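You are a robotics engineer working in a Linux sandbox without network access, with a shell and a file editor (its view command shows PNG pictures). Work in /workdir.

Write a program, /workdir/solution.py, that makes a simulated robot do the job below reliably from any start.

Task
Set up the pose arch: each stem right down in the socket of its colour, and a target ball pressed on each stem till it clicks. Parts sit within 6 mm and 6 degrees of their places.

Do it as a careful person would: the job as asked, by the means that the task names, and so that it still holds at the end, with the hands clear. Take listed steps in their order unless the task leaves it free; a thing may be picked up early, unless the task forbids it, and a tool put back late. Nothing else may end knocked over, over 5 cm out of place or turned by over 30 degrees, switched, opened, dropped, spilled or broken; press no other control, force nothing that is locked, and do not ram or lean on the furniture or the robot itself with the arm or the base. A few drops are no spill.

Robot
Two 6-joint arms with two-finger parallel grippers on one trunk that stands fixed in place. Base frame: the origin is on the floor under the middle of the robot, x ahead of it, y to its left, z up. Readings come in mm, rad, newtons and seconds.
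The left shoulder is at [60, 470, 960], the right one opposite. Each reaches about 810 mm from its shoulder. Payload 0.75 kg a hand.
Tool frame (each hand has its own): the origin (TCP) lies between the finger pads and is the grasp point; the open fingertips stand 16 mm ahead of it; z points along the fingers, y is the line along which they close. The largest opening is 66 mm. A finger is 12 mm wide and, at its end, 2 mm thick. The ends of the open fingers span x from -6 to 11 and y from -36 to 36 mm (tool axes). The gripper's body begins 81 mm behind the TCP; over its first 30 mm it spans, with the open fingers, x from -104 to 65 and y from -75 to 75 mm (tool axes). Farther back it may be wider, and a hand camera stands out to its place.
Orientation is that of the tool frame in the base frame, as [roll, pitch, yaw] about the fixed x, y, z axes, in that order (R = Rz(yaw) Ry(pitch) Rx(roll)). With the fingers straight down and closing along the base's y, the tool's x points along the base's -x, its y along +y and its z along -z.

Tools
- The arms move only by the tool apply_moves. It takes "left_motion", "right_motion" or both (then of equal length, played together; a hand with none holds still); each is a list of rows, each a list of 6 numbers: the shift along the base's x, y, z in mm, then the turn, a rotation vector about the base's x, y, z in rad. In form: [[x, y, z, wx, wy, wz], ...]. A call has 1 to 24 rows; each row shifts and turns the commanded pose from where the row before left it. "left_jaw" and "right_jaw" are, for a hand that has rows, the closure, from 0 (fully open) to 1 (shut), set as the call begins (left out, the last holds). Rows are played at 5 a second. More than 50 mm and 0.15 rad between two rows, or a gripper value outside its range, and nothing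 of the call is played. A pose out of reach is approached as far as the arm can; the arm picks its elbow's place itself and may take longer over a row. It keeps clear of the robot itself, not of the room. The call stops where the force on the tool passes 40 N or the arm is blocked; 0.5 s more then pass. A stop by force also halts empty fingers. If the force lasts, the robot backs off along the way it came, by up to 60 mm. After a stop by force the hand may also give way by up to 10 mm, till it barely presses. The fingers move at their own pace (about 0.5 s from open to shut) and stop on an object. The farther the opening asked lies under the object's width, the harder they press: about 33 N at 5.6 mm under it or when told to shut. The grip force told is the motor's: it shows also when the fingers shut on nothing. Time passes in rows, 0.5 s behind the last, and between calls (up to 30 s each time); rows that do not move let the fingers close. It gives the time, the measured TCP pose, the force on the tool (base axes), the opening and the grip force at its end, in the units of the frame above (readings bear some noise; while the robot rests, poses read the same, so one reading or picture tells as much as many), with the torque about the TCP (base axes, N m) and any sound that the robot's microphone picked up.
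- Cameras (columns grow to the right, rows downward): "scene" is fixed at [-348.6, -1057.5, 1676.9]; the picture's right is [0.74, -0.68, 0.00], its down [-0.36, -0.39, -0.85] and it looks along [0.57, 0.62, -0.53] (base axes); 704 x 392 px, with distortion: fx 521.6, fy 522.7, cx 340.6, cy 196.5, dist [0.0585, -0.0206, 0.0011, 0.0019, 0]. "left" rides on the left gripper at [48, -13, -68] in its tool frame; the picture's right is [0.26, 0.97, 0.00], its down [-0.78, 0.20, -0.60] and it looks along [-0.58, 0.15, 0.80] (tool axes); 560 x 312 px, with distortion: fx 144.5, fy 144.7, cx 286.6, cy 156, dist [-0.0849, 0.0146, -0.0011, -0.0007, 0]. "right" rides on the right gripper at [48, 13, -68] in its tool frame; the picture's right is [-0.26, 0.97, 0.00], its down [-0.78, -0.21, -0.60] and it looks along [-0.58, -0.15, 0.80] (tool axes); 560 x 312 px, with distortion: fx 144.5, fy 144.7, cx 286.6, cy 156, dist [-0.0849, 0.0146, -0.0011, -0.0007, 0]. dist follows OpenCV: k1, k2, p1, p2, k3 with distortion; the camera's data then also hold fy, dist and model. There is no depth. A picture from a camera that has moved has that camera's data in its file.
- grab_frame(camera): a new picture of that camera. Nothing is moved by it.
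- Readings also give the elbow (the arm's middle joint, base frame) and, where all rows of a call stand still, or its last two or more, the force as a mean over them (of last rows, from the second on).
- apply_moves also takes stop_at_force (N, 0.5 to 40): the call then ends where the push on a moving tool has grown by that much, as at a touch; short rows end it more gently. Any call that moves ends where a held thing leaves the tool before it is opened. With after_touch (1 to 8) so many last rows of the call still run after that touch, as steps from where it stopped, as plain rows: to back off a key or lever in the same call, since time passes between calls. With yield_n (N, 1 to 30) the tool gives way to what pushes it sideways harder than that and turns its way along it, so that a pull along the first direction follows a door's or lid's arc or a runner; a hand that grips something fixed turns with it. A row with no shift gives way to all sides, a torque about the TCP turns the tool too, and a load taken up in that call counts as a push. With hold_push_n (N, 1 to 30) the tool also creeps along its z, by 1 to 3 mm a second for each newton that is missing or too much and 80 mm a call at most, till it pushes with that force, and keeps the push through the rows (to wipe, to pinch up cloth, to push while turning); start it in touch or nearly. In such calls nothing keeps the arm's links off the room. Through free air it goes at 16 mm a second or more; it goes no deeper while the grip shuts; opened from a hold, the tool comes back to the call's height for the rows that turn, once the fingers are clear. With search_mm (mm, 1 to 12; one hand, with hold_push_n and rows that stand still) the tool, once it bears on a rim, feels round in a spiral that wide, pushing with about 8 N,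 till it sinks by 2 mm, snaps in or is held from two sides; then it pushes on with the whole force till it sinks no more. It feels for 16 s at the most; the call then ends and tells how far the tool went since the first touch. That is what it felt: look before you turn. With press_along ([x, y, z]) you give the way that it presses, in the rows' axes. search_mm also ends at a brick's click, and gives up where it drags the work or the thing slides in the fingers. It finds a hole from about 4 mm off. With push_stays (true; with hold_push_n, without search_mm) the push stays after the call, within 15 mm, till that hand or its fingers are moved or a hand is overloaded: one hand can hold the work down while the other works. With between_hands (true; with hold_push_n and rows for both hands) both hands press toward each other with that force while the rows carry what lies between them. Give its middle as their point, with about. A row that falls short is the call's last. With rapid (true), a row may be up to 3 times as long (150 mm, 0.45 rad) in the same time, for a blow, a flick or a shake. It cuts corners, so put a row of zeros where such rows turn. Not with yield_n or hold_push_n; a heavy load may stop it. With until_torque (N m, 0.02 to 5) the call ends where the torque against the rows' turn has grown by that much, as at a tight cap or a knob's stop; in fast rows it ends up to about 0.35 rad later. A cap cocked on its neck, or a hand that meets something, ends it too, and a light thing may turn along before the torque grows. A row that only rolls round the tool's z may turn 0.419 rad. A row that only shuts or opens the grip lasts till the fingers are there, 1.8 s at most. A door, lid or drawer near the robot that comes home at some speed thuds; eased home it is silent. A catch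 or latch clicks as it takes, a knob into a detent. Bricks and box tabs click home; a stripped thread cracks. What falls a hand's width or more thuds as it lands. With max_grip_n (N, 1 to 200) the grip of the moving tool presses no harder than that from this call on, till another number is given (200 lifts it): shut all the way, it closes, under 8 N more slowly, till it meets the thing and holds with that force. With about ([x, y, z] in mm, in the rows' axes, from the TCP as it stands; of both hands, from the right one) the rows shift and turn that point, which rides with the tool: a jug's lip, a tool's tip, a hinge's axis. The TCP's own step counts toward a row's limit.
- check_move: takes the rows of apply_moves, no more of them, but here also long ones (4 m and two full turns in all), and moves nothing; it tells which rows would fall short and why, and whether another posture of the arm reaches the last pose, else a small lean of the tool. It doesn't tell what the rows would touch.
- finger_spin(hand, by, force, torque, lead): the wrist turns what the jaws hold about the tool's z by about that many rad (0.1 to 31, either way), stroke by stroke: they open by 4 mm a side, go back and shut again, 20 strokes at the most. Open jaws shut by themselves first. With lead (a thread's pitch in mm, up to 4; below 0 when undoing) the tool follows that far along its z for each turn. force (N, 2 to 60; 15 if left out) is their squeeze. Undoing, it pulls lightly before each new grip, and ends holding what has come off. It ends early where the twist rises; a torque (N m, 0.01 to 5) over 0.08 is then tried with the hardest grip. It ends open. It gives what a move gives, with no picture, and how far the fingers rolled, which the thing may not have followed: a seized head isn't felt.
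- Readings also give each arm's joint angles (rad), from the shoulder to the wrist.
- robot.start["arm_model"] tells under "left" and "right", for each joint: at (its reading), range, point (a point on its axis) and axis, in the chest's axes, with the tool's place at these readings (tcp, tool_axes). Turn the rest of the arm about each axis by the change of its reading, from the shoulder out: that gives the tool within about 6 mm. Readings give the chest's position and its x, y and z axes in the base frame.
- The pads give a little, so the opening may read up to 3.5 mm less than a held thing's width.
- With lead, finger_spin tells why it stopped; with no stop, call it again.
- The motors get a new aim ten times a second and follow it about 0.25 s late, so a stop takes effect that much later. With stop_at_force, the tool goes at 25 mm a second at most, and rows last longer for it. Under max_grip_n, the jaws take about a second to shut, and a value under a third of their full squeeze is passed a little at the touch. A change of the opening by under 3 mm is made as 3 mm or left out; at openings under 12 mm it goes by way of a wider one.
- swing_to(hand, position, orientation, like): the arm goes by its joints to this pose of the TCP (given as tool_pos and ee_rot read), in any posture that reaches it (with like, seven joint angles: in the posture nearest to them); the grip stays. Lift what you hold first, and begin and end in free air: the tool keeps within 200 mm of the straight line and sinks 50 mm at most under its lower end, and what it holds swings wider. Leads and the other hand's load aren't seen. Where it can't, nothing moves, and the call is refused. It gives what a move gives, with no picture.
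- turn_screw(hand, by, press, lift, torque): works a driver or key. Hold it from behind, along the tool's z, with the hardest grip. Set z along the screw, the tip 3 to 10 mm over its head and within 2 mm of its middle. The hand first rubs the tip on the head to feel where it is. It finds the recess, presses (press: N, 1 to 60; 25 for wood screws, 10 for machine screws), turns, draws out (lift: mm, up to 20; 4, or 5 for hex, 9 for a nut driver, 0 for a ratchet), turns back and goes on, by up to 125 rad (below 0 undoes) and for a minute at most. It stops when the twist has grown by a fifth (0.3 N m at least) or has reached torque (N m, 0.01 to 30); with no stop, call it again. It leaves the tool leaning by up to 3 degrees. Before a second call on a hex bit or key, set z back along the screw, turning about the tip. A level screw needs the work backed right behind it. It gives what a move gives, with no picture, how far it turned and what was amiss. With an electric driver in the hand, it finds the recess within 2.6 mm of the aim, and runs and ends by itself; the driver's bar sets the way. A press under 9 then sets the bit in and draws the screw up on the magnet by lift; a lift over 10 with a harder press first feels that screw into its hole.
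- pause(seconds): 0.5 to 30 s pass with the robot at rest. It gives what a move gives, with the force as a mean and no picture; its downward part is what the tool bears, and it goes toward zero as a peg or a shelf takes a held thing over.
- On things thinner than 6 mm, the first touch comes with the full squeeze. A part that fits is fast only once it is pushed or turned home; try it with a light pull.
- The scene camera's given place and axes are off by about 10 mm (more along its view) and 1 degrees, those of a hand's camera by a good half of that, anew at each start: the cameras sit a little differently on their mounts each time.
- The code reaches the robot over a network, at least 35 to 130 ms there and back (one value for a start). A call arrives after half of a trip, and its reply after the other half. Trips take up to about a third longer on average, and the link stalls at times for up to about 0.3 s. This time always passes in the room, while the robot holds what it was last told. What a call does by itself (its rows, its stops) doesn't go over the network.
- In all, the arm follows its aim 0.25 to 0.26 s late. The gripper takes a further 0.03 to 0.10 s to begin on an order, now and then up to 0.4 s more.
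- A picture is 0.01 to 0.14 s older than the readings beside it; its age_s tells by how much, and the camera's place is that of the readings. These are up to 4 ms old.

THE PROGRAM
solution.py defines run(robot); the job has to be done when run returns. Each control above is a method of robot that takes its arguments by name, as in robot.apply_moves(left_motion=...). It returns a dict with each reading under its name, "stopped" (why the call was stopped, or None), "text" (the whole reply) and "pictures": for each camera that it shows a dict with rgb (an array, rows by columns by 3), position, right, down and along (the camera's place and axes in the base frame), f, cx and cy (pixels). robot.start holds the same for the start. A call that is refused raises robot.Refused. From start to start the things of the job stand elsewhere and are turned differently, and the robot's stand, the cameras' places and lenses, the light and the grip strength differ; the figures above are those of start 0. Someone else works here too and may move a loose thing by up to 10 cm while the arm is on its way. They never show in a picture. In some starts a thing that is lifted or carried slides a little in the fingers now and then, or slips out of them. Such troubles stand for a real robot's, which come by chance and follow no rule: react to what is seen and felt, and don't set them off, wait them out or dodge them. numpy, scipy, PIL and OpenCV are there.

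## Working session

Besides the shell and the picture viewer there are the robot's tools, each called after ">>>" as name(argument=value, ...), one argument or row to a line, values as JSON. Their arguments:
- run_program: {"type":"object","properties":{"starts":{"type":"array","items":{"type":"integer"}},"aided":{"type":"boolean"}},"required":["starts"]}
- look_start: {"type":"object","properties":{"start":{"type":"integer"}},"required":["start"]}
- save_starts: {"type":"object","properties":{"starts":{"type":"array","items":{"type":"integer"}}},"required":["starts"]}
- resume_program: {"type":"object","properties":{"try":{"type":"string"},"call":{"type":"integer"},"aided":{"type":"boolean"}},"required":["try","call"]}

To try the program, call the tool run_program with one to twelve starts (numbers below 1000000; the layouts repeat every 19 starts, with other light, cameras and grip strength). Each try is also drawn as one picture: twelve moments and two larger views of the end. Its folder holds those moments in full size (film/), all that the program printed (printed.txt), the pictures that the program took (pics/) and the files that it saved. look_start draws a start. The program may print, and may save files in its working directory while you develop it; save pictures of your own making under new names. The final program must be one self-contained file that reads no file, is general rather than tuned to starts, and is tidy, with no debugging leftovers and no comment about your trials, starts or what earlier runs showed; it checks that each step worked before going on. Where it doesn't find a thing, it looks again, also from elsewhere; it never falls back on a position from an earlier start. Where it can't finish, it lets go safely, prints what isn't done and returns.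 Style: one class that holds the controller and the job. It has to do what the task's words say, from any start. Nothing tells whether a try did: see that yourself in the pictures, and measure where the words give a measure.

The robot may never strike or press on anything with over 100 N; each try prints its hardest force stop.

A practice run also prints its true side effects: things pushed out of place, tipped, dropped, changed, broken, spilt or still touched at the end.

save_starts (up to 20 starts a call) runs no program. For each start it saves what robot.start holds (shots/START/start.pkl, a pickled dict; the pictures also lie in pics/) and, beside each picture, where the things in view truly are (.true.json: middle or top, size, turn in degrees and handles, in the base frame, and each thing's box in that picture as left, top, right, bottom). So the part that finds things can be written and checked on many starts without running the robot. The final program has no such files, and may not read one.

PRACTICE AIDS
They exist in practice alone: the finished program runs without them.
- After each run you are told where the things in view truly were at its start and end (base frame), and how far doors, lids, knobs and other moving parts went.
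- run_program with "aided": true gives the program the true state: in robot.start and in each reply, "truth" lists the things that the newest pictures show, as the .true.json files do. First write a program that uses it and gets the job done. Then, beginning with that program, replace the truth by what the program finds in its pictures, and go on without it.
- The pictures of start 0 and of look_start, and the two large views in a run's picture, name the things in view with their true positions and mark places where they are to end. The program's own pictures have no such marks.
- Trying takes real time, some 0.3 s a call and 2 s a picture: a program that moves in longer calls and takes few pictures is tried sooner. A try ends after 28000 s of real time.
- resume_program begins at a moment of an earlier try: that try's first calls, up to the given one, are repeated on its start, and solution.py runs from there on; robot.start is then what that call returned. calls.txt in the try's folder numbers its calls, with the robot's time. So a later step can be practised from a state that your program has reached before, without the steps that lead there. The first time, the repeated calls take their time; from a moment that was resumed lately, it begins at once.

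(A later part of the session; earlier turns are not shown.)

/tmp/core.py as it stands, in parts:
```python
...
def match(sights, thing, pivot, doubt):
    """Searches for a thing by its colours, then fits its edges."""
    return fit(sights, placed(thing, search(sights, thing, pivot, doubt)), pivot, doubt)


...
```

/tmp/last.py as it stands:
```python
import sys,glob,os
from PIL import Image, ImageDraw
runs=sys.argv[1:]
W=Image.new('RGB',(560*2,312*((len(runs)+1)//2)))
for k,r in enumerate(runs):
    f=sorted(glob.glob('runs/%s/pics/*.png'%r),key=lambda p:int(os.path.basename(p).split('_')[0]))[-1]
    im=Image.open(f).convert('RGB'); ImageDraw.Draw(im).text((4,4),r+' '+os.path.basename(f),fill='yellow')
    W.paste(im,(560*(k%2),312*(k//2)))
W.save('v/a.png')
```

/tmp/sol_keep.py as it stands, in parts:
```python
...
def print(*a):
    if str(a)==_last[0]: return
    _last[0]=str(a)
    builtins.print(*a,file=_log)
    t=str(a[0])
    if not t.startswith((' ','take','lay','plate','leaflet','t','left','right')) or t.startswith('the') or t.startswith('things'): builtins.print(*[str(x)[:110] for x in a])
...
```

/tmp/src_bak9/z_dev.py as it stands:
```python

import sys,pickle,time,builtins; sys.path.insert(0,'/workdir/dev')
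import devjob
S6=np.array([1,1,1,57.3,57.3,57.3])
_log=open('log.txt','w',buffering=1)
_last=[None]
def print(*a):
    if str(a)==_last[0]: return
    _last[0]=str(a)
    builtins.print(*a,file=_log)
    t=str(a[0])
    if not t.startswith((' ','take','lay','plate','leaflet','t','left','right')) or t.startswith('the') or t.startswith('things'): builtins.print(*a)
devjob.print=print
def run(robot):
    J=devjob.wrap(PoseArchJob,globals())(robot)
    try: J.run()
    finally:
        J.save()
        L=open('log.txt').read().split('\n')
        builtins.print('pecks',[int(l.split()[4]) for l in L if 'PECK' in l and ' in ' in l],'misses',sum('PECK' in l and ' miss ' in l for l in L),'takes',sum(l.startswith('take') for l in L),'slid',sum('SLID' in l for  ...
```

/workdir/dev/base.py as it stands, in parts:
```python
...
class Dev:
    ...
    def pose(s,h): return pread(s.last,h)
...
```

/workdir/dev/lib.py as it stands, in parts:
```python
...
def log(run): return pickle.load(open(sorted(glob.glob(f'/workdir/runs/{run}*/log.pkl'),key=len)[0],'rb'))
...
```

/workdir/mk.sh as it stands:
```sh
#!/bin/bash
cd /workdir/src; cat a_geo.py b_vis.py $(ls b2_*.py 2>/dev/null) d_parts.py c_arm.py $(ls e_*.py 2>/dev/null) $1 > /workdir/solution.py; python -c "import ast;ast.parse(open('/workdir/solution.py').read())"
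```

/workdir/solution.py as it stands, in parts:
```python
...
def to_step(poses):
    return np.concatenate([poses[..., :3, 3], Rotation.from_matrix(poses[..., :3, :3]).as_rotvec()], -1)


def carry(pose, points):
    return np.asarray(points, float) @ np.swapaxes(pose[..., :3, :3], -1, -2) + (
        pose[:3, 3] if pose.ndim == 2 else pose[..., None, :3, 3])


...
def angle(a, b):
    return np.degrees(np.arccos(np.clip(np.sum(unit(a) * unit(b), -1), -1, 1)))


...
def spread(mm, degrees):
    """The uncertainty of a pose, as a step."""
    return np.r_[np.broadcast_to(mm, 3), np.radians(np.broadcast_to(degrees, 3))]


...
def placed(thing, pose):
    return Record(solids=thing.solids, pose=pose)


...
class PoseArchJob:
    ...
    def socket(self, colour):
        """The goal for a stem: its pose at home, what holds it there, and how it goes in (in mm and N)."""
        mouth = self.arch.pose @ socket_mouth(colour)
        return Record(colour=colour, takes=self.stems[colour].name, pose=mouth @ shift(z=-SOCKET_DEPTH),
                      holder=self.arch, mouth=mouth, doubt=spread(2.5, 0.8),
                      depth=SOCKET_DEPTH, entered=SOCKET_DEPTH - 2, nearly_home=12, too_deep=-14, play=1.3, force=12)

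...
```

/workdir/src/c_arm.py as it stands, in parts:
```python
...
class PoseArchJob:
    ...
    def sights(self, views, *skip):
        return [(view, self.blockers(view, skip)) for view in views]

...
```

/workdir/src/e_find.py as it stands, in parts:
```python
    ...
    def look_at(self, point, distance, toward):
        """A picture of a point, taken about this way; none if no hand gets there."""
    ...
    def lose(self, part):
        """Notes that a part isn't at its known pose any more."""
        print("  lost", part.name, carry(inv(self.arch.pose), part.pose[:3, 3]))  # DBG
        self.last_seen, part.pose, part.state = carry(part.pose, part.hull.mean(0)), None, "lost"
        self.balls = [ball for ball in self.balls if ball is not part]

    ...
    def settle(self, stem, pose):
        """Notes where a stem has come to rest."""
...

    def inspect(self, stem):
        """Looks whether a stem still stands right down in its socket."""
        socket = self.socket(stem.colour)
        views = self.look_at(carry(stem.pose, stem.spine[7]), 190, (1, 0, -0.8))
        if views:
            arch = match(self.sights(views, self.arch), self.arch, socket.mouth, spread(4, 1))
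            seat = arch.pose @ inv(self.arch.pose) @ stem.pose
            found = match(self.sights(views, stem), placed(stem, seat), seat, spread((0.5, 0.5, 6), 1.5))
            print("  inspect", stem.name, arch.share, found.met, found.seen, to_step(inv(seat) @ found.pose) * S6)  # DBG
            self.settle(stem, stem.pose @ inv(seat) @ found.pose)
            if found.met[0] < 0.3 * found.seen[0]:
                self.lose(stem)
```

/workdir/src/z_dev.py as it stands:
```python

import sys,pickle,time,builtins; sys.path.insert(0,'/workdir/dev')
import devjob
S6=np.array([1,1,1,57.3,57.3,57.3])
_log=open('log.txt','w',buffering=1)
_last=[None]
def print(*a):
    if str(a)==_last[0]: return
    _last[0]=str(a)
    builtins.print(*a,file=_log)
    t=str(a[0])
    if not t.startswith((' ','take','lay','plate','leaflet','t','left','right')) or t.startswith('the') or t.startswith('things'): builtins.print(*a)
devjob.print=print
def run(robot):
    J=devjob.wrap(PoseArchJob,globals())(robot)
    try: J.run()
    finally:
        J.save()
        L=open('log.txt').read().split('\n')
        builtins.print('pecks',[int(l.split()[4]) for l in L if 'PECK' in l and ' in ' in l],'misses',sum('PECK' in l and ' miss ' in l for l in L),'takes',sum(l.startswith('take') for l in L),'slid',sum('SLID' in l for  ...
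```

>>> run_program(
  starts=[6005,6006,6007,6008,6009,6010,6011,6012,6013,6014,6015,6016],
)

```text
start 6005: the program ran to its end; ended at 838 s after 617 calls; force stops 0; side effects: none; picture: runs/042_start6005/film.png
truly, at the start (base frame, mm): red stem middle [370.0, 125.0, 788.0], turned -90.0 degrees; yellow stem middle [370.0, 260.0, 798.0], turned -90.0 degrees; green stem middle [370.0, 80.0, 808.0], turned -90.0 degrees; blue stem middle [370.0, 170.0, 798.0], turned -90.0 degrees; purple stem middle [370.0, 215.0, 788.0], turned -90.0 degrees; target ball middle [393.0, -146.0, 753.0], turned -114.0 degrees; target ball middle [418.0, -273.0, 753.0], turned 33.0 degrees; target ball middle [500.0, -433.0, 753.0], turned 110.0 degrees; target ball middle [435.0, -415.0, 753.0], turned -36.0 degrees; target ball middle [304.0, -364.0, 753.0], turned 152.0 degrees
truly, at the end (base frame, mm): red stem middle [511.0, 31.0, 799.0], turned -90.0 degrees; yellow stem middle [492.0, -38.0, 842.0], turned -90.0 degrees; green stem middle [510.0, -120.0, 868.0], turned -90.0 degrees; blue stem middle [492.0, -202.0, 842.0], turned 174.0 degrees; purple stem middle [510.0, -271.0, 799.0], turned -90.0 degrees; target ball middle [510.0, -120.0, 940.0], turned 172.0 degrees; target ball middle [471.0, -222.0, 897.0], turned -108.0 degrees; target ball middle [510.0, -303.0, 840.0], turned -179.0 degrees; target ball middle [512.0, 63.0, 840.0], turned -176.0 degrees; target ball middle [471.0, -18.0, 897.0], turned -147.0 degrees
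The pose arch is set up.
pecks [0, 0, 0, 0, 0, 0, 0, 0, 2, 1] misses 3 takes 11 slid 0

start 6006: the program ran to its end; ended at 1122 s after 802 calls; force stops 0; side effects: none; picture: runs/042_start6006/film.png
truly, at the start (base frame, mm): red stem middle [370.0, 225.0, 788.0], turned -90.0 degrees; yellow stem middle [370.0, 360.0, 798.0], turned -90.0 degrees; green stem middle [370.0, 180.0, 808.0], turned -90.0 degrees; blue stem middle [370.0, 270.0, 798.0], turned -90.0 degrees; purple stem middle [370.0, 315.0, 788.0], turned -90.0 degrees; target ball middle [335.0, -82.0, 753.0], turned 10.0 degrees; target ball middle [461.0, -233.0, 753.0], turned 73.0 degrees; target ball middle [302.0, -233.0, 753.0], turned -94.0 degrees; target ball middle [553.0, -303.0, 753.0], turned 116.0 degrees; target ball middle [278.0, -406.0, 753.0], turned 114.0 degrees
truly, at the end (base frame, mm): red stem middle [510.0, 131.0, 799.0], turned 90.0 degrees; yellow stem middle [492.0, 62.0, 842.0], turned -90.0 degrees; green stem middle [510.0, -20.0, 868.0], turned -90.0 degrees; blue stem middle [492.0, -102.0, 842.0], turned -6.0 degrees; purple stem middle [510.0, -171.0, 799.0], turned 0.0 degrees; target ball middle [510.0, -20.0, 940.0], turned 173.0 degrees; target ball middle [471.0, -122.0, 897.0], turned 133.0 degrees; target ball middle [471.0, 82.0, 897.0], turned -148.0 degrees; target ball middle [511.0, -203.0, 840.0], turned 176.0 degrees; target ball middle [510.0, 163.0, 840.0], turned -171.0 degrees
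The pose arch is set up.
pecks [0, 0, 0, 1, 0, 0, 0, 0, 3, 0] misses 16 takes 13 slid 1

start 6007: the program ran to its end; ended at 1081 s after 836 calls; force stops 0; side effects: none; picture: runs/042_start6007/film.png
truly, at the start (base frame, mm): red stem middle [320.0, 225.0, 788.0], turned -90.0 degrees; yellow stem middle [320.0, 360.0, 798.0], turned -90.0 degrees; green stem middle [320.0, 180.0, 808.0], turned -90.0 degrees; blue stem middle [320.0, 270.0, 798.0], turned -90.0 degrees; purple stem middle [320.0, 315.0, 788.0], turned -90.0 degrees; target ball middle [349.0, -50.0, 753.0], turned 39.0 degrees; target ball middle [267.0, -123.0, 753.0], turned 82.0 degrees; target ball middle [300.0, -291.0, 759.0], turned -66.0 degrees; target ball middle [476.0, -307.0, 753.0], turned 151.0 degrees; target ball middle [357.0, -374.0, 753.0], turned 99.0 degrees; leaflet middle [708.0, -67.0, 873.0], turned -77.0 degrees
truly, at the end (base frame, mm): red stem middle [460.0, 131.0, 799.0], turned 90.0 degrees; yellow stem middle [442.0, 62.0, 842.0], turned -90.0 degrees; green stem middle [460.0, -20.0, 868.0], turned 0.0 degrees; blue stem middle [442.0, -102.0, 842.0], turned -6.0 degrees; purple stem middle [460.0, -171.0, 799.0], turned -90.0 degrees; target ball middle [460.0, -20.0, 940.0], turned -97.0 degrees; target ball middle [421.0, -122.0, 897.0], turned 150.0 degrees; target ball middle [421.0, 82.0, 897.0], turned -147.0 degrees; target ball middle [460.0, -203.0, 840.0], turned 179.0 degrees; target ball middle [460.0, 163.0, 840.0], turned -154.0 degrees
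the ball lies otherwise than planned for
The pose arch is set up.
pecks [0, 0, 0, 0, 0, 0, 8, 0, 2, 0] misses 22 takes 14 slid 0

start 6008: the program ran to its end; ended at 1139 s after 780 calls; force stops 0; side effects: none; picture: runs/042_start6008/film.png
truly, at the start (base frame, mm): red stem middle [420.0, 175.0, 788.0], turned -90.0 degrees; yellow stem middle [420.0, 310.0, 798.0], turned -90.0 degrees; green stem middle [420.0, 130.0, 808.0], turned -90.0 degrees; blue stem middle [420.0, 220.0, 798.0], turned -90.0 degrees; purple stem middle [420.0, 265.0, 788.0], turned -90.0 degrees; target ball middle [365.0, -269.0, 753.0], turned -115.0 degrees; target ball middle [539.0, -318.0, 753.0], turned 12.0 degrees; target ball middle [472.0, -383.0, 752.0], turned -32.0 degrees; target ball middle [513.0, -398.0, 753.0], turned 136.0 degrees; target ball middle [349.0, -485.0, 753.0], turned 126.0 degrees
truly, at the end (base frame, mm): red stem middle [560.0, 81.0, 799.0], turned 90.0 degrees; yellow stem middle [542.0, 12.0, 842.0], turned -90.0 degrees; green stem middle [560.0, -70.0, 868.0], turned -90.0 degrees; blue stem middle [542.0, -152.0, 842.0], turned -6.0 degrees; purple stem middle [561.0, -221.0, 799.0], turned 1.0 degrees; target ball middle [521.0, -172.0, 897.0], turned -152.0 degrees; target ball middle [560.0, -70.0, 940.0], turned -80.0 degrees; target ball middle [521.0, 32.0, 897.0], turned 45.0 degrees; target ball middle [561.0, -253.0, 840.0], turned 29.0 degrees; target ball middle [560.0, 113.0, 840.0], turned -174.0 degrees
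things near the ball aren't where they were
The pose arch is set up.
pecks [0, 0, 0, 0, 0, 0, 1, 1, 1, 0, 0] misses 3 takes 15 slid 3

start 6009: the program ran to its end; ended at 906 s after 683 calls; force stops 0; side effects: none; picture: runs/042_start6009/film.png
truly, at the start (base frame, mm): red stem middle [370.0, 275.0, 788.0], turned -90.0 degrees; yellow stem middle [370.0, 410.0, 798.0], turned -90.0 degrees; green stem middle [370.0, 230.0, 808.0], turned -90.0 degrees; blue stem middle [370.0, 320.0, 798.0], turned -90.0 degrees; purple stem middle [370.0, 365.0, 788.0], turned -90.0 degrees; target ball middle [284.0, -63.0, 753.0], turned 162.0 degrees; target ball middle [450.0, -240.0, 753.0], turned 123.0 degrees; target ball middle [370.0, -250.0, 765.0], turned 90.0 degrees; target ball middle [290.0, -210.0, 753.0], turned 88.0 degrees; target ball middle [263.0, -263.0, 752.0], turned 95.0 degrees
truly, at the end (base frame, mm): red stem middle [510.0, 181.0, 799.0], turned 90.0 degrees; yellow stem middle [492.0, 112.0, 842.0], turned -90.0 degrees; green stem middle [510.0, 30.0, 868.0], turned -180.0 degrees; blue stem middle [492.0, -52.0, 842.0], turned -6.0 degrees; purple stem middle [510.0, -121.0, 799.0], turned 0.0 degrees; target ball middle [510.0, 30.0, 940.0], turned -168.0 degrees; target ball middle [471.0, -72.0, 897.0], turned 161.0 degrees; target ball middle [471.0, 132.0, 897.0], turned -8.0 degrees; target ball middle [510.0, -153.0, 840.0], turned -172.0 degrees; target ball middle [510.0, 213.0, 840.0], turned -49.0 degrees
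The pose arch is set up.
pecks [0, 0, 0, 0, 0, 0, 0, 2, 1, 0] misses 3 takes 13 slid 1

start 6010: the program ran to its end; ended at 979 s after 719 calls; force stops 0; side effects: none; picture: runs/042_start6010/film.png
truly, at the start (base frame, mm): red stem middle [320.0, 225.0, 788.0], turned -90.0 degrees; yellow stem middle [320.0, 360.0, 798.0], turned -90.0 degrees; green stem middle [320.0, 180.0, 808.0], turned -90.0 degrees; blue stem middle [320.0, 270.0, 798.0], turned -90.0 degrees; purple stem middle [320.0, 315.0, 788.0], turned -90.0 degrees; target ball middle [269.0, -113.0, 753.0], turned -95.0 degrees; target ball middle [439.0, -255.0, 753.0], turned -30.0 degrees; target ball middle [475.0, -312.0, 753.0], turned 66.0 degrees; target ball middle [406.0, -391.0, 753.0], turned 154.0 degrees; target ball middle [275.0, -423.0, 753.0], turned 86.0 degrees
truly, at the end (base frame, mm): red stem middle [460.0, 131.0, 799.0], turned 90.0 degrees; yellow stem middle [442.0, 62.0, 842.0], turned 6.0 degrees; green stem middle [460.0, -20.0, 868.0], turned 0.0 degrees; blue stem middle [442.0, -102.0, 842.0], turned 174.0 degrees; purple stem middle [460.0, -171.0, 799.0], turned 0.0 degrees; target ball middle [460.0, -20.0, 940.0], turned -161.0 degrees; target ball middle [421.0, -122.0, 897.0], turned 144.0 degrees; target ball middle [421.0, 82.0, 897.0], turned -142.0 degrees; target ball middle [461.0, -203.0, 840.0], turned -177.0 degrees; target ball middle [460.0, 163.0, 840.0], turned -175.0 degrees
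the ball lies otherwise than planned for
The pose arch is set up.
pecks [0, 0, 0, 0, 0, 0, 4, 0, 0, 0] misses 4 takes 14 slid 0

start 6011: the program ran to its end; ended at 1076 s after 789 calls; force stops 0; side effects: none; picture: runs/042_start6011/film.png
truly, at the start (base frame, mm): red stem middle [370.0, 175.0, 788.0], turned -90.0 degrees; yellow stem middle [370.0, 310.0, 798.0], turned -90.0 degrees; green stem middle [370.0, 130.0, 808.0], turned -90.0 degrees; blue stem middle [370.0, 220.0, 798.0], turned -90.0 degrees; purple stem middle [370.0, 265.0, 788.0], turned -90.0 degrees; target ball middle [282.0, -271.0, 753.0], turned -129.0 degrees; target ball middle [352.0, -294.0, 759.0], turned -69.0 degrees; target ball middle [358.0, -354.0, 759.0], turned 68.0 degrees; target ball middle [481.0, -305.0, 753.0], turned 1.0 degrees; target ball middle [300.0, -422.0, 753.0], turned -41.0 degrees
truly, at the end (base frame, mm): red stem middle [511.0, 81.0, 799.0], turned 90.0 degrees; yellow stem middle [492.0, 12.0, 842.0], turned 6.0 degrees; green stem middle [510.0, -70.0, 868.0], turned -90.0 degrees; blue stem middle [492.0, -152.0, 842.0], turned -6.0 degrees; purple stem middle [510.0, -221.0, 799.0], turned 0.0 degrees; target ball middle [471.0, 32.0, 897.0], turned -152.0 degrees; target ball middle [471.0, -171.0, 897.0], turned 139.0 degrees; target ball middle [510.0, -70.0, 940.0], turned -73.0 degrees; target ball middle [512.0, 113.0, 840.0], turned -178.0 degrees
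the right arm stopped in row 5 (right hand): the held thing left the tool; the commanded pose is now the measured one
the ball lies otherwise than planned for
The pose arch is set up.
pecks [0, 0, 0, 1, 0, 1, 1, 1, 1, 1] misses 6 takes 15 slid 2

start 6012: the program ran to its end; ended at 1123 s after 800 calls; force stops 0; side effects: none; picture: runs/042_start6012/film.png
truly, at the start (base frame, mm): red stem middle [420.0, 275.0, 788.0], turned -90.0 degrees; yellow stem middle [420.0, 410.0, 798.0], turned -90.0 degrees; green stem middle [420.0, 230.0, 808.0], turned -90.0 degrees; blue stem middle [420.0, 320.0, 798.0], turned -90.0 degrees; purple stem middle [420.0, 365.0, 788.0], turned -90.0 degrees; target ball middle [483.0, -212.0, 753.0], turned -44.0 degrees; target ball middle [343.0, -212.0, 753.0], turned -15.0 degrees; target ball middle [384.0, -265.0, 754.0], turned 121.0 degrees; target ball middle [336.0, -358.0, 753.0], turned 175.0 degrees; target ball middle [477.0, -379.0, 753.0], turned -43.0 degrees; leaflet middle [748.0, -107.0, 873.0], turned -93.0 degrees
truly, at the end (base frame, mm): red stem middle [560.0, 181.0, 799.0], turned 90.0 degrees; yellow stem middle [542.0, 112.0, 842.0], turned -90.0 degrees; green stem middle [560.0, 30.0, 868.0], turned -90.0 degrees; blue stem middle [542.0, -52.0, 842.0], turned -6.0 degrees; purple stem middle [561.0, -121.0, 799.0], turned 1.0 degrees; target ball middle [560.0, 30.0, 940.0], turned -170.0 degrees; target ball middle [521.0, -72.0, 897.0], turned -92.0 degrees; target ball middle [521.0, 132.0, 897.0], turned -85.0 degrees; target ball middle [559.0, 213.0, 840.0], turned -161.0 degrees; target ball middle [562.0, -153.0, 840.0], turned -18.0 degrees
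things near the blue stem aren't where they were
The pose arch is set up.
pecks [0, 1, 0, 2, 1, 1, 0, 6, 0, 3] misses 14 takes 14 slid 4

start 6013: the program ran to its end; ended at 1206 s after 897 calls; force stops 1, the hardest at 40 N; side effects: none; picture: runs/042_start6013/film.png
truly, at the start (base frame, mm): red stem middle [470.0, 325.0, 788.0], turned -90.0 degrees; yellow stem middle [470.0, 460.0, 798.0], turned -90.0 degrees; green stem middle [470.0, 280.0, 808.0], turned -90.0 degrees; blue stem middle [470.0, 370.0, 798.0], turned -90.0 degrees; purple stem middle [470.0, 415.0, 788.0], turned -90.0 degrees; target ball middle [414.0, 65.0, 753.0], turned 44.0 degrees; target ball middle [403.0, -203.0, 753.0], turned 75.0 degrees; target ball middle [592.0, -231.0, 753.0], turned 6.0 degrees; target ball middle [452.0, -262.0, 759.0], turned -14.0 degrees; target ball middle [541.0, -358.0, 753.0], turned -91.0 degrees
truly, at the end (base frame, mm): red stem middle [610.0, 231.0, 799.0], turned -180.0 degrees; yellow stem middle [592.0, 162.0, 842.0], turned -90.0 degrees; green stem middle [610.0, 80.0, 868.0], turned -90.0 degrees; blue stem middle [592.0, -2.0, 842.0], turned -6.0 degrees; purple stem middle [610.0, -71.0, 799.0], turned 0.0 degrees; target ball middle [610.0, 80.0, 940.0], turned -180.0 degrees; target ball middle [571.0, 182.0, 897.0], turned -156.0 degrees; target ball middle [571.0, -22.0, 897.0], turned -102.0 degrees; target ball middle [611.0, -103.0, 840.0], turned -158.0 degrees; target ball middle [609.0, 263.0, 840.0], turned -166.0 degrees
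the right arm stopped in row 3 (right hand): the force on the tool passed its limit at 40 N (the readings are from after the stop); the commanded pose is now the measured one
The pose arch is set up.
pecks [0, 0, 0, 1, 0, 2, 1, 3, 0, 0, 0] misses 8 takes 16 slid 5

start 6014: the program ran to its end; ended at 1051 s after 773 calls; force stops 0; side effects: none; picture: runs/042_start6014/film.png
truly, at the start (base frame, mm): red stem middle [420.0, 275.0, 788.0], turned -90.0 degrees; yellow stem middle [420.0, 410.0, 798.0], turned -90.0 degrees; green stem middle [420.0, 230.0, 808.0], turned -90.0 degrees; blue stem middle [420.0, 320.0, 798.0], turned -90.0 degrees; purple stem middle [420.0, 365.0, 788.0], turned -90.0 degrees; target ball middle [487.0, -104.0, 755.0], turned -130.0 degrees; target ball middle [517.0, -226.0, 752.0], turned -85.0 degrees; target ball middle [524.0, -184.0, 752.0], turned 51.0 degrees; target ball middle [601.0, -338.0, 753.0], turned 124.0 degrees; target ball middle [548.0, -435.0, 753.0], turned 164.0 degrees
truly, at the end (base frame, mm): red stem middle [560.0, 181.0, 799.0], turned 90.0 degrees; yellow stem middle [542.0, 112.0, 842.0], turned -90.0 degrees; green stem middle [560.0, 30.0, 868.0], turned -89.0 degrees; blue stem middle [542.0, -52.0, 842.0], turned -6.0 degrees; purple stem middle [560.0, -121.0, 799.0], turned 0.0 degrees; target ball middle [560.0, 30.0, 940.0], turned 137.0 degrees; target ball middle [521.0, 132.0, 897.0], turned -118.0 degrees; target ball middle [521.0, -72.0, 897.0], turned 130.0 degrees; target ball middle [560.0, -153.0, 840.0], turned -175.0 degrees; target ball middle [561.0, 213.0, 840.0], turned 153.0 degrees
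the blue stem lies otherwise than planned for
the blue stem lies otherwise than planned for
the blue stem lies otherwise than planned for
The pose arch is set up.
pecks [0, 0, 0, 0, 0, 3, 0, 0, 1, 1] misses 5 takes 16 slid 0

start 6015: the program ran to its end; ended at 963 s after 689 calls; force stops 0; side effects: none; picture: runs/042_start6015/film.png
truly, at the start (base frame, mm): red stem middle [420.0, 325.0, 788.0], turned -90.0 degrees; yellow stem middle [420.0, 460.0, 798.0], turned -90.0 degrees; green stem middle [420.0, 280.0, 808.0], turned -90.0 degrees; blue stem middle [420.0, 370.0, 798.0], turned -90.0 degrees; purple stem middle [420.0, 415.0, 788.0], turned -90.0 degrees; target ball middle [441.0, -13.0, 753.0], turned -171.0 degrees; target ball middle [339.0, -30.0, 753.0], turned -81.0 degrees; target ball middle [618.0, -208.0, 753.0], turned 131.0 degrees; target ball middle [346.0, -172.0, 753.0], turned 164.0 degrees; target ball middle [534.0, -261.0, 753.0], turned -89.0 degrees
truly, at the end (base frame, mm): red stem middle [560.0, 231.0, 799.0], turned 90.0 degrees; yellow stem middle [542.0, 162.0, 842.0], turned -90.0 degrees; green stem middle [560.0, 80.0, 868.0], turned -180.0 degrees; blue stem middle [542.0, -2.0, 842.0], turned -6.0 degrees; purple stem middle [560.0, -71.0, 799.0], turned 0.0 degrees; target ball middle [560.0, 80.0, 940.0], turned -172.0 degrees; target ball middle [521.0, -22.0, 897.0], turned 141.0 degrees; target ball middle [561.0, -103.0, 840.0], turned 179.0 degrees; target ball middle [521.0, 182.0, 897.0], turned -131.0 degrees; target ball middle [560.0, 263.0, 840.0], turned 177.0 degrees
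The pose arch is set up.
pecks [0, 0, 0, 0, 0, 0, 0, 0, 0, 1] misses 1 takes 13 slid 0

start 6016: the program ran to its end; ended at 985 s after 710 calls; force stops 0; side effects: none; picture: runs/042_start6016/film.png
truly, at the start (base frame, mm): red stem middle [370.0, 175.0, 788.0], turned -90.0 degrees; yellow stem middle [370.0, 310.0, 798.0], turned -90.0 degrees; green stem middle [370.0, 130.0, 808.0], turned -90.0 degrees; blue stem middle [370.0, 220.0, 798.0], turned -90.0 degrees; purple stem middle [370.0, 265.0, 788.0], turned -90.0 degrees; target ball middle [524.0, -306.0, 753.0], turned 163.0 degrees; target ball middle [431.0, -336.0, 753.0], turned -99.0 degrees; target ball middle [279.0, -456.0, 753.0], turned 135.0 degrees; target ball middle [546.0, -468.0, 753.0], turned -147.0 degrees; target ball middle [575.0, -534.0, 753.0], turned 9.0 degrees; leaflet middle [716.0, -203.0, 873.0], turned -93.0 degrees
truly, at the end (base frame, mm): red stem middle [510.0, 81.0, 799.0], turned 90.0 degrees; yellow stem middle [492.0, 12.0, 842.0], turned -90.0 degrees; green stem middle [510.0, -70.0, 868.0], turned -90.0 degrees; blue stem middle [492.0, -152.0, 842.0], turned -6.0 degrees; purple stem middle [510.0, -221.0, 799.0], turned 0.0 degrees; target ball middle [510.0, -70.0, 940.0], turned -88.0 degrees; target ball middle [471.0, -172.0, 897.0], turned 164.0 degrees; target ball middle [511.0, 113.0, 840.0], turned -107.0 degrees; target ball middle [471.0, 32.0, 897.0], turned -140.0 degrees; target ball middle [511.0, -253.0, 840.0], turned -123.0 degrees
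The pose arch is set up.
pecks [0, 0, 0, 3, 0, 1, 0, 0, 0, 0] misses 4 takes 13 slid 2
```

```bash
cd /workdir && grep -n "passed its limit" -B22 -A22 runs/042_start6013/log.txt | cut -c1-160 | sed -n 1,50p; echo; for s in 6008 6013; do echo == $s; grep "PECK.* in \|seated\|crowned\|^take\|^lay" runs/042_start$s/log.txt | cut -c1-130; done
```

```text
287-   push 4.5 0 [0.39 0.68 6.92] 4.4
288-   push 2.5 0 [0.39 0.63 5.98] 5.3
289-   push 2.5 0 [0.49 0.43 6.1 ] 3.6
290-   push 4.5 0 [-0.44  0.46  2.07] 5.1
291-   push 3.0 0 [-0.06  0.85  2.01] 6.1
292-   push 3.0 4 [ 0.34 -1.02  1.98] 10.6
293-   push 3.0 8 [ 0.33 -1.4   1.68] 14.5
294-   push 3.0 12 [ 0.15 -1.87  1.63] 18.2
295-   #750 text: heard: snap
296-   push 3.0 16 [-0.33 -2.34  0.84] 19.1
297-  PECK red left ball 0 in spot -0.50 -0.06 at -0.96 0.58 z 0.84 slope 0.10 750
298-  lost ball [ -2.92 183.19 104.67]
299-  crowned [24. 27. 18.] [35. 29. 24.] [ 0.7  -0.27  0.8  -0.04 -0.66  0.86]
300-  inspect red stem 0.8421052631578947 [23. 22. 11.] [27. 23. 19.] [ 0.19  0.02  0.24 -0.99  1.59  0.15]
301-  inspect yellow stem 0.8918918918918919 [19. 28. 14.] [26. 32. 17.] [ 0.23 -0.07 -2.05 -0.86  0.93  0.99]
302-  inspect green stem 0.9151515151515152 [36. 16. 15.] [42. 24. 17.] [-0.01  0.45 -1.05 -0.49  1.3   1.54]
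303-  inspect blue stem 0.896551724137931 [14. 17.  6.] [25. 34. 13.] [-0.02 -0.22  4.   -0.12 -0.61 -1.35]
304-  inspect purple stem 0.9141414141414141 [16. 15. 12.] [21. 25. 19.] [ 0.19 -0.19 -0.7  -0.    2.05 -1.12]
305-take blue stem right [  62.82    0.     40.89   -0.   -115.01   -0.  ] [ 0.97  1.16  0.92 -1.86  1.01  2.46] 774
306-  locate [120.  57.  26.] [135.  62.  34.]
307-  change [ 2.18 -0.82  1.53  1.12 -0.04  0.77] 0.0
308-  width 11.0 27.2
309:   #793 text: stopped in row 3 (right hand): the force on the tool passed its limit at 40 N (the readings are from after the stop); the commanded pose is no
310:the right arm stopped in row 3 (right hand): the force on the tool passed its limit at 40 N (the readings are from after the stop); the commanded pose is no
311-  aim 30.0 38.0 [-0.47 -0.92 -0.29 -0.6  -0.53 -0.38]
312-  grip 0.69 [ 9.28  1.    5.04  0.71 -5.06 -0.9 ] SLID
313-  aim 90.0 102.0 [ 0.35 -0.92 -0.4  -0.53 -0.63 -0.63]
314-  aim 131.0 147.0 [-0.   -0.66 -0.16 -0.56 -0.46 -0.63]
315-   push 2.5 0 [ 1.23 -0.7  30.47] 8.3
316-   push 2.5 0 [ 1.02  0.22 28.34] 6.5
317-   push 2.5 0 [ 0.29 -0.32 25.96] 8.4
318-   push 10.0 0 [ 1.53 -0.2  17.  ] 8.0
319-   push 10.0 0 [ 6.01  1.53 14.37] 16.7
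320-   push 10.0 0 [ 6.45  1.78 13.61] 17.9
321-  PECK blue right stem 0 miss spot -0.50 0.06 at -0.82 -0.22 z 13.61 slope 0.93 810
322-lay blue stem right [-215.   -103.75   18.31  123.14  123.14   -8.61] 812
323-  grip 0.75 [0.11 0.   0.08 0.01 1.08 0.09] 
324-take blue stem right [  62.82    0.     40.89   -0.   -115.01   -0.  ] [0.81 0.78 1.44 0.37 0.73 2.08] 828
325-  locate [128.  43.  24.] [163.  60.  34.]
326-  change [-3.2  -1.39  1.77 -0.11  0.21  1.36] 1.9
327-  width 11.0 26.9
328-  grip 0.81 [-0.45  0.04 -0.66 -0.02  0.13  0.23] 
329-  aim 43.0 49.0 [-0.14 -0.97 -0.32 -0.6  -0.16 -0.62]
330-  grip 0.89 [ 0.72  0.24 -0.27  0.17 -1.26 -0.3 ] 
331-  aim 85.0 100.0 [ 0.69 -1.17 -0.81 -0.6  -0.3  -0.41]
332-  aim 123.0 144.0 [ 0.08 -0.51 -0.3  -0.53 -0.27 -0.3 ]

== 6008
take green stem right [  58.35    0.     41.95   -0.   -123.01   -0.  ] [ 0.85  1.07  0.93  1.19  0.67 -1.55] 64
  PECK green right stem 0 in spot -0.49 0.08 at 0.17 -0.41 z -0.50 slope 0.81 99
  seated [35.  6.] [39. 10.] [-0.   -0.14 -0.02  0.51  0.14 -0.05]
take yellow stem left [  49.67    0.     52.67   -0.   -135.01   -0.  ] [-0.01  0.45  2.07 -1.15  0.95  2.31] 103
  PECK yellow left stem 0 in spot -0.50 -0.07 at -0.99 -0.33 z 0.20 slope 1.37 140
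  seated [39. 14.] [54. 20.] [-0.16 -0.41  0.47  1.2  -1.51 -1.1 ]
take red stem left [  38.56    0.     56.79   -0.   -145.01   -0.  ] [-0.82  0.89  1.1   0.31  1.64 -2.51] 144
  PECK red left stem 0 in spot -0.49 -0.09 at -0.29 0.58 z -0.41 slope 1.57 184
  seated [14. 12.] [20. 16.] [ 0.04  0.18 -1.18 -0.19  0.49 -0.28]
take purple stem left [  55.      0.     46.77   -0.   -123.01   -0.  ] [-0.05  0.54  2.06 -1.39  1.06  2.49] 188
lay purple stem left [-175.      0.     12.4  -173.88   46.59    0.  ] 199
take purple stem right [  55.      0.     46.77   -0.   -123.01   -0.  ] [ 1.13  0.89  1.31 -0.63  1.14 -1.16] 213
  PECK purple right stem 0 in spot -0.49 0.07 at -0.63 -0.29 z 0.76 slope 0.72 258
  seated [13.  6.] [18. 11.] [ 0.04 -0.01  1.13  1.16  0.17 -0.08]
take blue stem left [  58.35    0.     48.95   -0.   -123.01   -0.  ] [-0.17  0.54  2.03 -1.47  1.    2.45] 262
lay blue stem left [-175.      0.     12.4  -173.88   46.59    0.  ] 279
take blue stem right [  58.35    0.     48.95   -0.   -123.01   -0.  ] [ 1.12  0.89  1.32 -0.63  1.13 -1.17] 288
  PECK blue right stem 0 in spot -0.49 0.07 at 0.53 0.79 z 1.56 slope 0.69 332
  seated [25.  8.] [30. 10.] [ 0.1   0.1   0.71  1.63  0.18 -0.13]
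take ball right [   3.      0.      9.    -10.54 -104.33  -13.74] [ 0.24  0.78  1.38  0.18  1.03 -2.88] 388
  PECK green right ball 0 in spot -0.49 0.10 at 0.22 -0.16 z 0.60 slope 0.12 430
  crowned [18. 29. 11.] [28. 29. 22.] [ 1.34 -1.83  0.58  0.31  0.43  0.39]
take ball right [   3.      0.      6.5    -0.   -105.01   -0.  ] [0.55 0.44 2.07 0.01 0.59 0.85] 434
  PECK blue right ball 1 in spot -0.25 0.04 at 0.10 -0.57 z -0.45 slope 0.06 478
  crowned [42. 24. 17.] [48. 29. 23.] [-0.28 -3.03  0.9  -0.32 -1.26 -0.91]
take ball right [   3.      0.      6.5    -0.   -118.01   -0.  ] [0.08 0.5  2.01 0.52 0.47 1.11] 482
  PECK yellow right ball 1 in spot -0.74 0.09 at -0.44 -0.73 z -0.45 slope 0.18 529
  crowned [38. 25. 12.] [42. 28. 23.] [-1.29  1.44  0.03 -0.29 -1.03  1.15]
take ball right [   3.      0.      6.5    -0.   -105.01   -0.  ] [ 0.16  0.73  1.5  -0.06  1.    0.66] 533
take ball right [   3.      0.      6.5    -0.   -105.01   -0.  ] [0.03 0.55 1.87 0.09 0.68 0.82] 552
  PECK purple right ball 1 in spot -0.50 0.07 at -0.54 0.41 z 0.28 slope 0.07 597
  crowned [13. 21. 16.] [20. 27. 22.] [ 1.96 -1.62  1.65  0.15 -0.11 -0.25]
take ball right [   3.      0.      6.5    -0.   -105.01   -0.  ] [-0.02  0.36  2.24 -0.12  0.67  1.05] 601
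lay ball right [-208.     35.     26.62 -173.88   -0.     46.59] 619
take ball left [   3.      0.      6.5    -0.   -118.01   -0.  ] [-1.09  0.98  0.99  0.12  1.12  1.92] 641
  PECK red left ball 0 in spot -0.49 -0.08 at -0.90 0.51 z -0.08 slope 0.51 681
  crowned [24. 32. 13.] [29. 37. 22.] [ 1.16 -0.43 -0.16 -0.2  -0.25  1.59]
take blue stem right [  62.82    0.     33.89   -0.   -115.01   -0.  ] [ 0.82  0.78  1.81  0.95 -1.12 -0.13] 705
  PECK blue right stem 0 in spot -0.49 0.07 at -0.36 -0.62 z 0.13 slope 0.64 748
  seated [26. 27. 19.] [31. 28. 22.] [-0.02  0.06  1.22  1.51 -1.12 -0.25]
== 6013
take green stem left [  58.35    0.     41.95   -0.   -123.01   -0.  ] [-0.68  0.47  2.25  2.25  0.73 -2.73] 64
  PECK green left stem 0 in spot -0.50 -0.04 at -0.06 0.81 z -0.10 slope 0.88 99
  seated [65.  9.] [78. 10.] [ 0.3  -0.06 -0.33  0.11  1.12  0.98]
take yellow stem left [  49.67    0.     52.67   -0.   -135.01   -0.  ] [ 0.29  0.62  1.73 -0.75  1.25  2.33] 103
  PECK yellow left stem 0 in spot -0.50 -0.05 at 0.30 -0.55 z -1.43 slope 1.31 141
  seated [34. 10.] [48. 13.] [-0.12 -0.34 -0.32  1.12 -1.06 -0.92]
take red stem left [  38.56    0.     56.79   -0.   -145.01   -0.  ] [-0.57  0.73  1.43  0.57  1.41 -2.34] 145
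  PECK red left stem 0 in spot -0.50 -0.03 at -0.50 0.72 z -0.28 slope 1.36 179
  seated [24. 11.] [33. 15.] [ 0.22  0.19 -0.53 -0.79  0.7   1.12]
take purple stem left [  55.      0.     46.77   -0.   -123.01   -0.  ] [ 0.26  0.69  1.74 -0.94  1.34  2.43] 183
lay purple stem left [-175.    -70.     12.4  -180.01    0.      0.  ] 194
take purple stem right [  59.19    0.     39.2    -0.   -115.01   -0.  ] [ 1.07  1.    1.04 -0.51  0.98 -1.84] 203
  PECK purple right stem 1 in spot 0.25 -0.04 at 1.94 -0.23 z 2.41 slope 0.64 265
  seated [21.  7.] [26. 12.] [ 0.01  0.25  1.01  1.22 -0.21 -0.11]
take blue stem left [  58.35    0.     48.95   -0.   -123.01   -0.  ] [ 0.16  0.66  1.79 -1.01  1.28  2.41] 269
lay blue stem left [-175.   -105.     12.4  -180.01   -0.      0.  ] 285
take blue stem right [  58.35    0.     48.95   -0.   -123.01   -0.  ] [ 1.07  0.89  1.33 -0.79  0.81 -1.58] 296
  PECK blue right stem 0 in spot -0.49 0.07 at -0.33 1.14 z 1.29 slope 0.84 347
  seated [26. 12.] [29. 12.] [ 0.12  0.11  0.89  1.77 -0.15 -0.08]
take ball left [   3.      0.      6.5    -0.   -105.01   -0.  ] [-0.82  0.9   1.15 -0.1   1.11  1.64] 402
  PECK green left ball 2 in spot -1.49 -0.18 at -1.21 -0.67 z 0.41 slope 0.10 459
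  crowned [44. 28. 18.] [47. 30. 24.] [ 0.07 -0.93  1.9  -0.   -0.07  1.43]
take ball right [   3.      0.      6.5    -0.   -130.01   -0.  ] [ 0.46  0.83  1.35 -0.17  0.63 -2.64] 463
  PECK blue right ball 1 in spot -0.99 0.15 at -1.39 -0.42 z -0.37 slope 0.61 512
  crowned [24. 33. 23.] [33. 41. 25.] [-0.52 -0.38  1.45  1.22 -1.01 -1.36]
take ball right [   3.      0.      6.5    -0.   -130.01   -0.  ] [0.51 0.54 1.98 0.68 0.51 1.69] 516
lay ball right [-208.94  -66.5    26.62  161.15   43.18  -43.18] 533
take ball left [   3.      0.      9.     -0.   -105.01   -0.  ] [-0.9   0.86  1.26 -0.13  0.82  1.78] 552
  PECK yellow left ball 3 in spot -1.77 0.05 at -1.26 0.37 z -0.03 slope 0.10 611
  crowned [41. 27. 13.] [42. 30. 24.] [ 0.06  0.33  1.63  0.08 -1.77 -0.08]
take ball right [   3.      0.      6.5    -0.   -118.01   -0.  ] [ 0.56  0.55  1.85 -0.25  0.62 -2.42] 615
  PECK purple right ball 0 in spot -0.50 0.07 at 1.06 -0.58 z 0.29 slope 0.34 662
  crowned [18. 25. 21.] [32. 33. 24.] [ 2.48 -0.42  0.73  0.7  -0.76  0.99]
take ball right [  3.     0.     9.     0.   -80.01   0.  ] [ 0.07  0.78  1.47  0.54  0.98 -1.89] 666
lay ball right [-222.    -70.     26.62    0.    150.01   -0.  ] 685
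take ball left [   3.      0.      9.     -0.   -105.01   -0.  ] [-0.89  0.9   1.17 -0.14  0.93 -0.69] 705
  PECK red left ball 0 in spot -0.50 -0.06 at -0.96 0.58 z 0.84 slope 0.10 750
  crowned [24. 27. 18.] [35. 29. 24.] [ 0.7  -0.27  0.8  -0.04 -0.66  0.86]
take blue stem right [  62.82    0.     40.89   -0.   -115.01   -0.  ] [ 0.97  1.16  0.92 -1.86  1.01  2.46] 774
lay blue stem right [-215.   -103.75   18.31  123.14  123.14   -8.61] 812
take blue stem right [  62.82    0.     40.89   -0.   -115.01   -0.  ] [0.81 0.78 1.44 0.37 0.73 2.08] 828
  PECK blue right stem 0 in spot -0.50 0.07 at 0.55 -1.23 z 0.54 slope 0.78 867
  seated [27. 30. 20.] [32. 31. 23.] [-0.02  0.09  1.59  1.65 -1.05 -0.27]
```

```bash
cd /workdir && grep -n "blue stem lies otherwise" -B4 -A1 runs/042_start6014/log.txt | cut -c1-160; python /tmp/last.py 042_start6011 042_start6013
```

```text
115-  grip 0.71 [-0.98 -0.03 -0.55  0.16  1.61 -0.21] 
116-take blue stem right [  58.35    0.     48.95   -0.   -123.01   -0.  ] [ 1.13  0.88  1.33 -0.62  0.53 -1.98] 295
117-  locate [71.  6.] [129.  13.]
118-  change [  7.98 -25.26   5.5   -0.63   0.06   1.31] 0.0
119:the blue stem lies otherwise than planned for
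120-take blue stem right [  62.82    0.     40.89   -0.   -115.01   -0.  ] [ 1.14  1.    1.03 -0.32  0.78 -2.25] 305
121-  locate [94.  7.] [144.  21.]
122-  change [18.31 -0.26  8.55 -0.14  0.63 -0.2 ] 0.7
123:the blue stem lies otherwise than planned for
124-take blue stem right [  58.35    0.     48.95   -0.   -123.01   -0.  ] [ 1.15  1.01  1.06 -0.54  0.65 -2.06] 313
125-  locate [169.  13.] [178.  17.]
126-  change [17.26  0.26 11.4   0.38 -1.15 -0.14] 0.6
127:the blue stem lies otherwise than planned for
128-take blue stem right [  58.35    0.     48.95   -0.   -123.01   -0.  ] [ 1.12  1.08  0.91 -0.44  0.72 -2.19] 321
```

View /workdir/v/a.png

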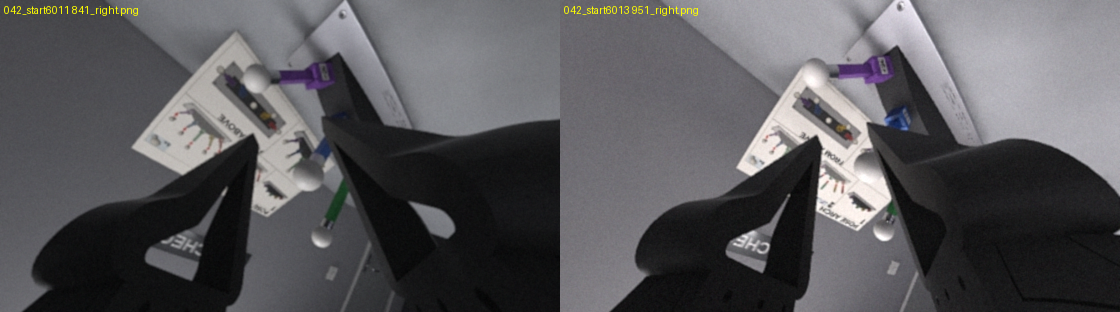

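```bash
cd /workdir && cat > /tmp/r74.py <<'EOF'
import glob,re,numpy as np,collections
D=collections.defaultdict(list)
for f in sorted(glob.glob('runs/0[34]*/log.txt')):
    for l in open(f):
        m=re.match(r'\s+inspect (\w+) stem (\S+) \[(.*?)\] \[(.*?)\] \[(.*?)\]',l)
        if m:
            s=np.array(m[5].split(),float); met=np.array(m[3].split(),float); seen=np.array(m[4].split(),float)
            D[m[1]].append(s)
            if abs(s[2])>2.8 or met[0]<0.4*seen[0]: print(f.split('/')[1],l.strip()[:140])
for c,v in D.items():
    v=np.array(v); print(c,len(v),np.percentile(v[:,2],[1,10,50,90,99]).round(1))
EOF
python /tmp/r74.py; cat dev/lib.py
```

```text
031_start193 inspect blue stem 0.9132947976878613 [ 4. 16.  2.] [ 8. 35.  9.] [-0.1  -0.19  3.37 -0.41 -1.69  0.24]
031_start208 inspect blue stem 0.95260663507109 [16. 25.  7.] [23. 33. 12.] [ 0.1  -0.21 -3.38  0.76  0.5  -0.91]
032_start389 inspect blue stem 0.9371428571428572 [13. 20. 11.] [23. 33. 14.] [-0.15 -0.09  3.19 -0.38 -1.73 -1.31]
033_start386 inspect yellow stem 0.8598726114649682 [23.  5.] [27. 10.] [ 0.07  0.15 -3.22 -0.83  0.93  1.37]
035_start2001 inspect blue stem 0.8651685393258427 [ 3. 23.  7.] [10. 35.  8.] [ 0.12  0.2  -1.21  0.92  0.45 -0.48]
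036_start573 inspect blue stem 0.903954802259887 [ 3. 21.  2.] [ 8. 34.  6.] [-0.06 -0.11 -4.86  0.79  0.93  0.02]
036_start574 inspect blue stem 0.84375 [ 3. 27.  3.] [10. 33.  7.] [ 0.11  0.12  0.66  0.73  0.05 -0.22]
036_start582 inspect green stem 0.9166666666666666 [0. 5.] [22. 11.] [ 0.01  0.03  2.18 -0.24  0.03 -0.01]
036_start582 inspect blue stem 0.9041916167664671 [ 4. 26.  8.] [11. 35. 10.] [ 0.22  0.06 -0.39  0.9  -0.2  -0.21]
036_start585 inspect blue stem 0.855072463768116 [ 3. 30.  5.] [10. 35.  7.] [ 0.15  0.15 -0.57  0.9  -0.03 -0.35]
037_start3002 inspect blue stem 0.8763440860215054 [ 3. 19.  5.] [ 9. 34.  9.] [ 0.09  0.11 -2.51  0.84  0.48 -0.16]
037_start3004 inspect purple stem 0.8760330578512396 [16. 10. 13.] [19. 30. 17.] [ 0.09 -0.1  -3.    0.43  0.22 -0.44]
037_start3007 inspect blue stem 0.8579881656804734 [ 3. 19.  6.] [ 8. 34.  7.] [ 0.13  0.16  0.18  0.8   0.61 -0.52]
037_start3010 inspect blue stem 0.9222222222222223 [ 3. 31.  6.] [10. 35.  8.] [ 0.09 -0.07 -0.97  0.92  0.04 -0.08]
038_start3019 inspect blue stem 0.770949720670391 [ 3. 20.  1.] [ 8. 35.  9.] [-0.09 -0.11  1.36 -0.68 -0.94  0.3 ]
038_start3020 inspect blue stem 0.7912087912087912 [ 3. 10.  1.] [ 8. 35.  9.] [-0.08 -0.11  2.04 -0.45 -1.33  0.14]
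039_start5016 inspect blue stem 0.8728323699421965 [ 3. 18.  2.] [ 7. 35.  7.] [-0.08 -0.19 -3.12  0.23  0.23  0.27]
039_start5017 inspect yellow stem 0.8384279475982532 [ 4. 25.  6.] [13. 36.  8.] [ 0.06  0.15  3.28  0.34 -0.7   0.16]
039_start5018 inspect blue stem 0.8248587570621468 [ 4. 16.  1.] [ 9. 34.  8.] [-0.02 -0.04 -4.87  0.12 -0.44 -0.12]
040_start5029 inspect blue stem 0.864406779661017 [ 3. 18.  5.] [10. 34.  9.] [ 0.12  0.17 -1.88  0.93  0.72 -0.53]
040_start5034 inspect purple stem 0.9590909090909091 [1. 0.] [26. 10.] [-0.08 -0.13 -0.76  0.71 -0.46  0.01]
041_start6000 inspect blue stem 0.8586956521739131 [ 3. 20.  2.] [ 8. 35.  9.] [-0.01 -0.18  0.56  0.06 -0.57  0.38]
041_start6003 inspect green stem 0.9478260869565217 [13. 19. 15.] [19. 33. 19.] [ 0.04 -0.42  3.81 -0.11 -1.13  0.9 ]
042_start6008 inspect blue stem 0.8478260869565217 [ 4. 14.  1.] [ 8. 37.  8.] [-0.01  0.04  5.4  -0.11 -2.5   0.01]
042_start6013 inspect blue stem 0.896551724137931 [14. 17.  6.] [25. 34. 13.] [-0.02 -0.22  4.   -0.12 -0.61 -1.35]
red 123 [-1.  -0.1  0.2  0.8  1.2]
yellow 126 [-2.  -1.5 -0.5  0.7  2.1]
green 114 [-1.6 -1.3 -0.   1.1  2.6]
blue 123 [-4.5 -1.9 -0.1  1.2  3.9]
purple 120 [-2.2 -1.2 -0.5  0.5  1.1]
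import sys,pickle,time; sys.path.insert(0,'/workdir/dev')
import glob,os
src=''.join(open(f).read() for f in ['/workdir/src/a_geo.py','/workdir/src/b_vis.py']+sorted(glob.glob('/workdir/src/b2_*.py'))+['/workdir/src/d_parts.py','/workdir/src/c_arm.py']+sorted(glob.glob('/workdir/src/e_*.py')))
os.path.exists("/tmp/core.py") and open("/tmp/core.py").read()==src or open("/tmp/core.py","w").write(src); sys.path.insert(0,'/tmp')
from core import *
from view import grid,up
np.set_printoptions(precision=2,suppress=True,linewidth=200)
S6=np.array([1,1,1,57.3,57.3,57.3])
def log(run): return pickle.load(open(sorted(glob.glob(f'/workdir/runs/{run}*/log.pkl'),key=len)[0],'rb'))
def view_of(d):
    v=develop(d['picture'],d['pose'],d['cast'] if 'cast' in d else colour_cast([d['picture']])); v.hand=d['hand']; v.width=d['width']; v.tool=d['pose']@inv(d['mount']); v.picture=d['picture']; return v
def draw(v,things=(),k=2,bx=(130,0,430,220),B=()):
    im=up(v.picture,k,0.7)
    for th in things:
        for u in outline(v,th,list(B)).pixels: cv2.circle(im,tuple(((u+0.5)*k-0.5).round().astype(int)),1 if k>2 else 0,(255,255,0),-1)
    return im[bx[1]*k:bx[3]*k,bx[0]*k:bx[2]*k]
def show(ims,n,f='a'): cv2.imwrite(f'/workdir/v/{f}.png',grid(ims,n))
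def job_at(d):
    """A job object with the state logged beside a view."""
    J=PoseArchJob.__new__(PoseArchJob)
    class R: pass
    r=R(); r.start=pickle.load(open(sorted(glob.glob('/workdir/shots/*/start.pkl'))[0],'rb')); J.__init__(r)
    J.table=d['table']; J.arch.pose=d['arch']; J.rack.pose=d['rack']; J.plate.pose=d['arch']@shift(-140,-280); J.leaflet.pose=d['arch']@shift(160,-50)@turn('z',8)
    a=J.arms[d['hand']]; a.offsets=d['offsets']; a.mount=d['mount']; a.cast=d['cast']; a.grip=d['grip']
    J.joints=lambda hand: d['joints'] if hand==d['hand'] else J.home(hand)
    J.width=lambda hand: d['width'] if hand==d['hand'] else 66
    for c in d.get('crowned',()): J.stems[c]=new_stem(c,True)
    for n,s,p in d['things']:
        if n=='ball':
            b=new_ball(np.zeros(3)); b.pose,b.state=p,s; J.balls.append(b)
        else:
            b=J.stems[n.split()[0]]; b.pose,b.state=p,s
        if s=='held': a.load=b
    return J
```

```bash
cd /workdir && python - <<'EOF'
s=open('src/e_find.py').read()
i=s.index('    def inspect(self, stem):')
s=s[:i]+'''    def inspect(self, stem):
        """Looks whether a stem still stands right down in its socket; where in doubt, also from other sides."""
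        mouth, home, shown = self.socket(stem.colour).mouth, stem.pose, []
        for toward in ((1, 0, -0.8), (0.3, -1, -0.7), (0.3, 1, -0.7), (-0.4, 0, -1)):
            for view in self.look_at(carry(home, stem.spine[7]), 190, toward):
                arch = match(self.sights([view], self.arch), self.arch, mouth, spread(4, 1))
                seat = arch.pose @ inv(self.arch.pose) @ home
                found = match(self.sights([view], stem), placed(stem, seat), seat, spread((0.5, 0.5, 6), 1.5))
                print("  inspect", stem.name, arch.share, found.met, found.seen, to_step(inv(seat) @ found.pose) * S6, toward, view.hand, "off axis %.0f" % angle(view.pose[:3, 3] - carry(home, stem.spine[7]), home[:3, 2]))  # DBG
                shown.append(found.met[0] > 0.3 * found.seen[0])
                if shown[-1] and found.share > 0.45:
                    self.settle(stem, home @ inv(seat) @ found.pose)
                    if stem.colour in self.probe: continue  # DBG
                    if stem.state == "seated":
                        return
        if shown and not any(shown):
            self.lose(stem)
'''
open('src/e_find.py','w').write(s)
EOF
sed -i 's/^    BACK, RAISE = 45.0, 46.0 .*/&\n    probe = ("blue", "yellow", "green")  # DBG/' src/c_arm.py && ./mk.sh z_dev.py && grep -n "probe" solution.py
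```

```text
748:    probe = ("blue", "yellow", "green")  # DBG
1376:                    if stem.colour in self.probe: continue  # DBG
```

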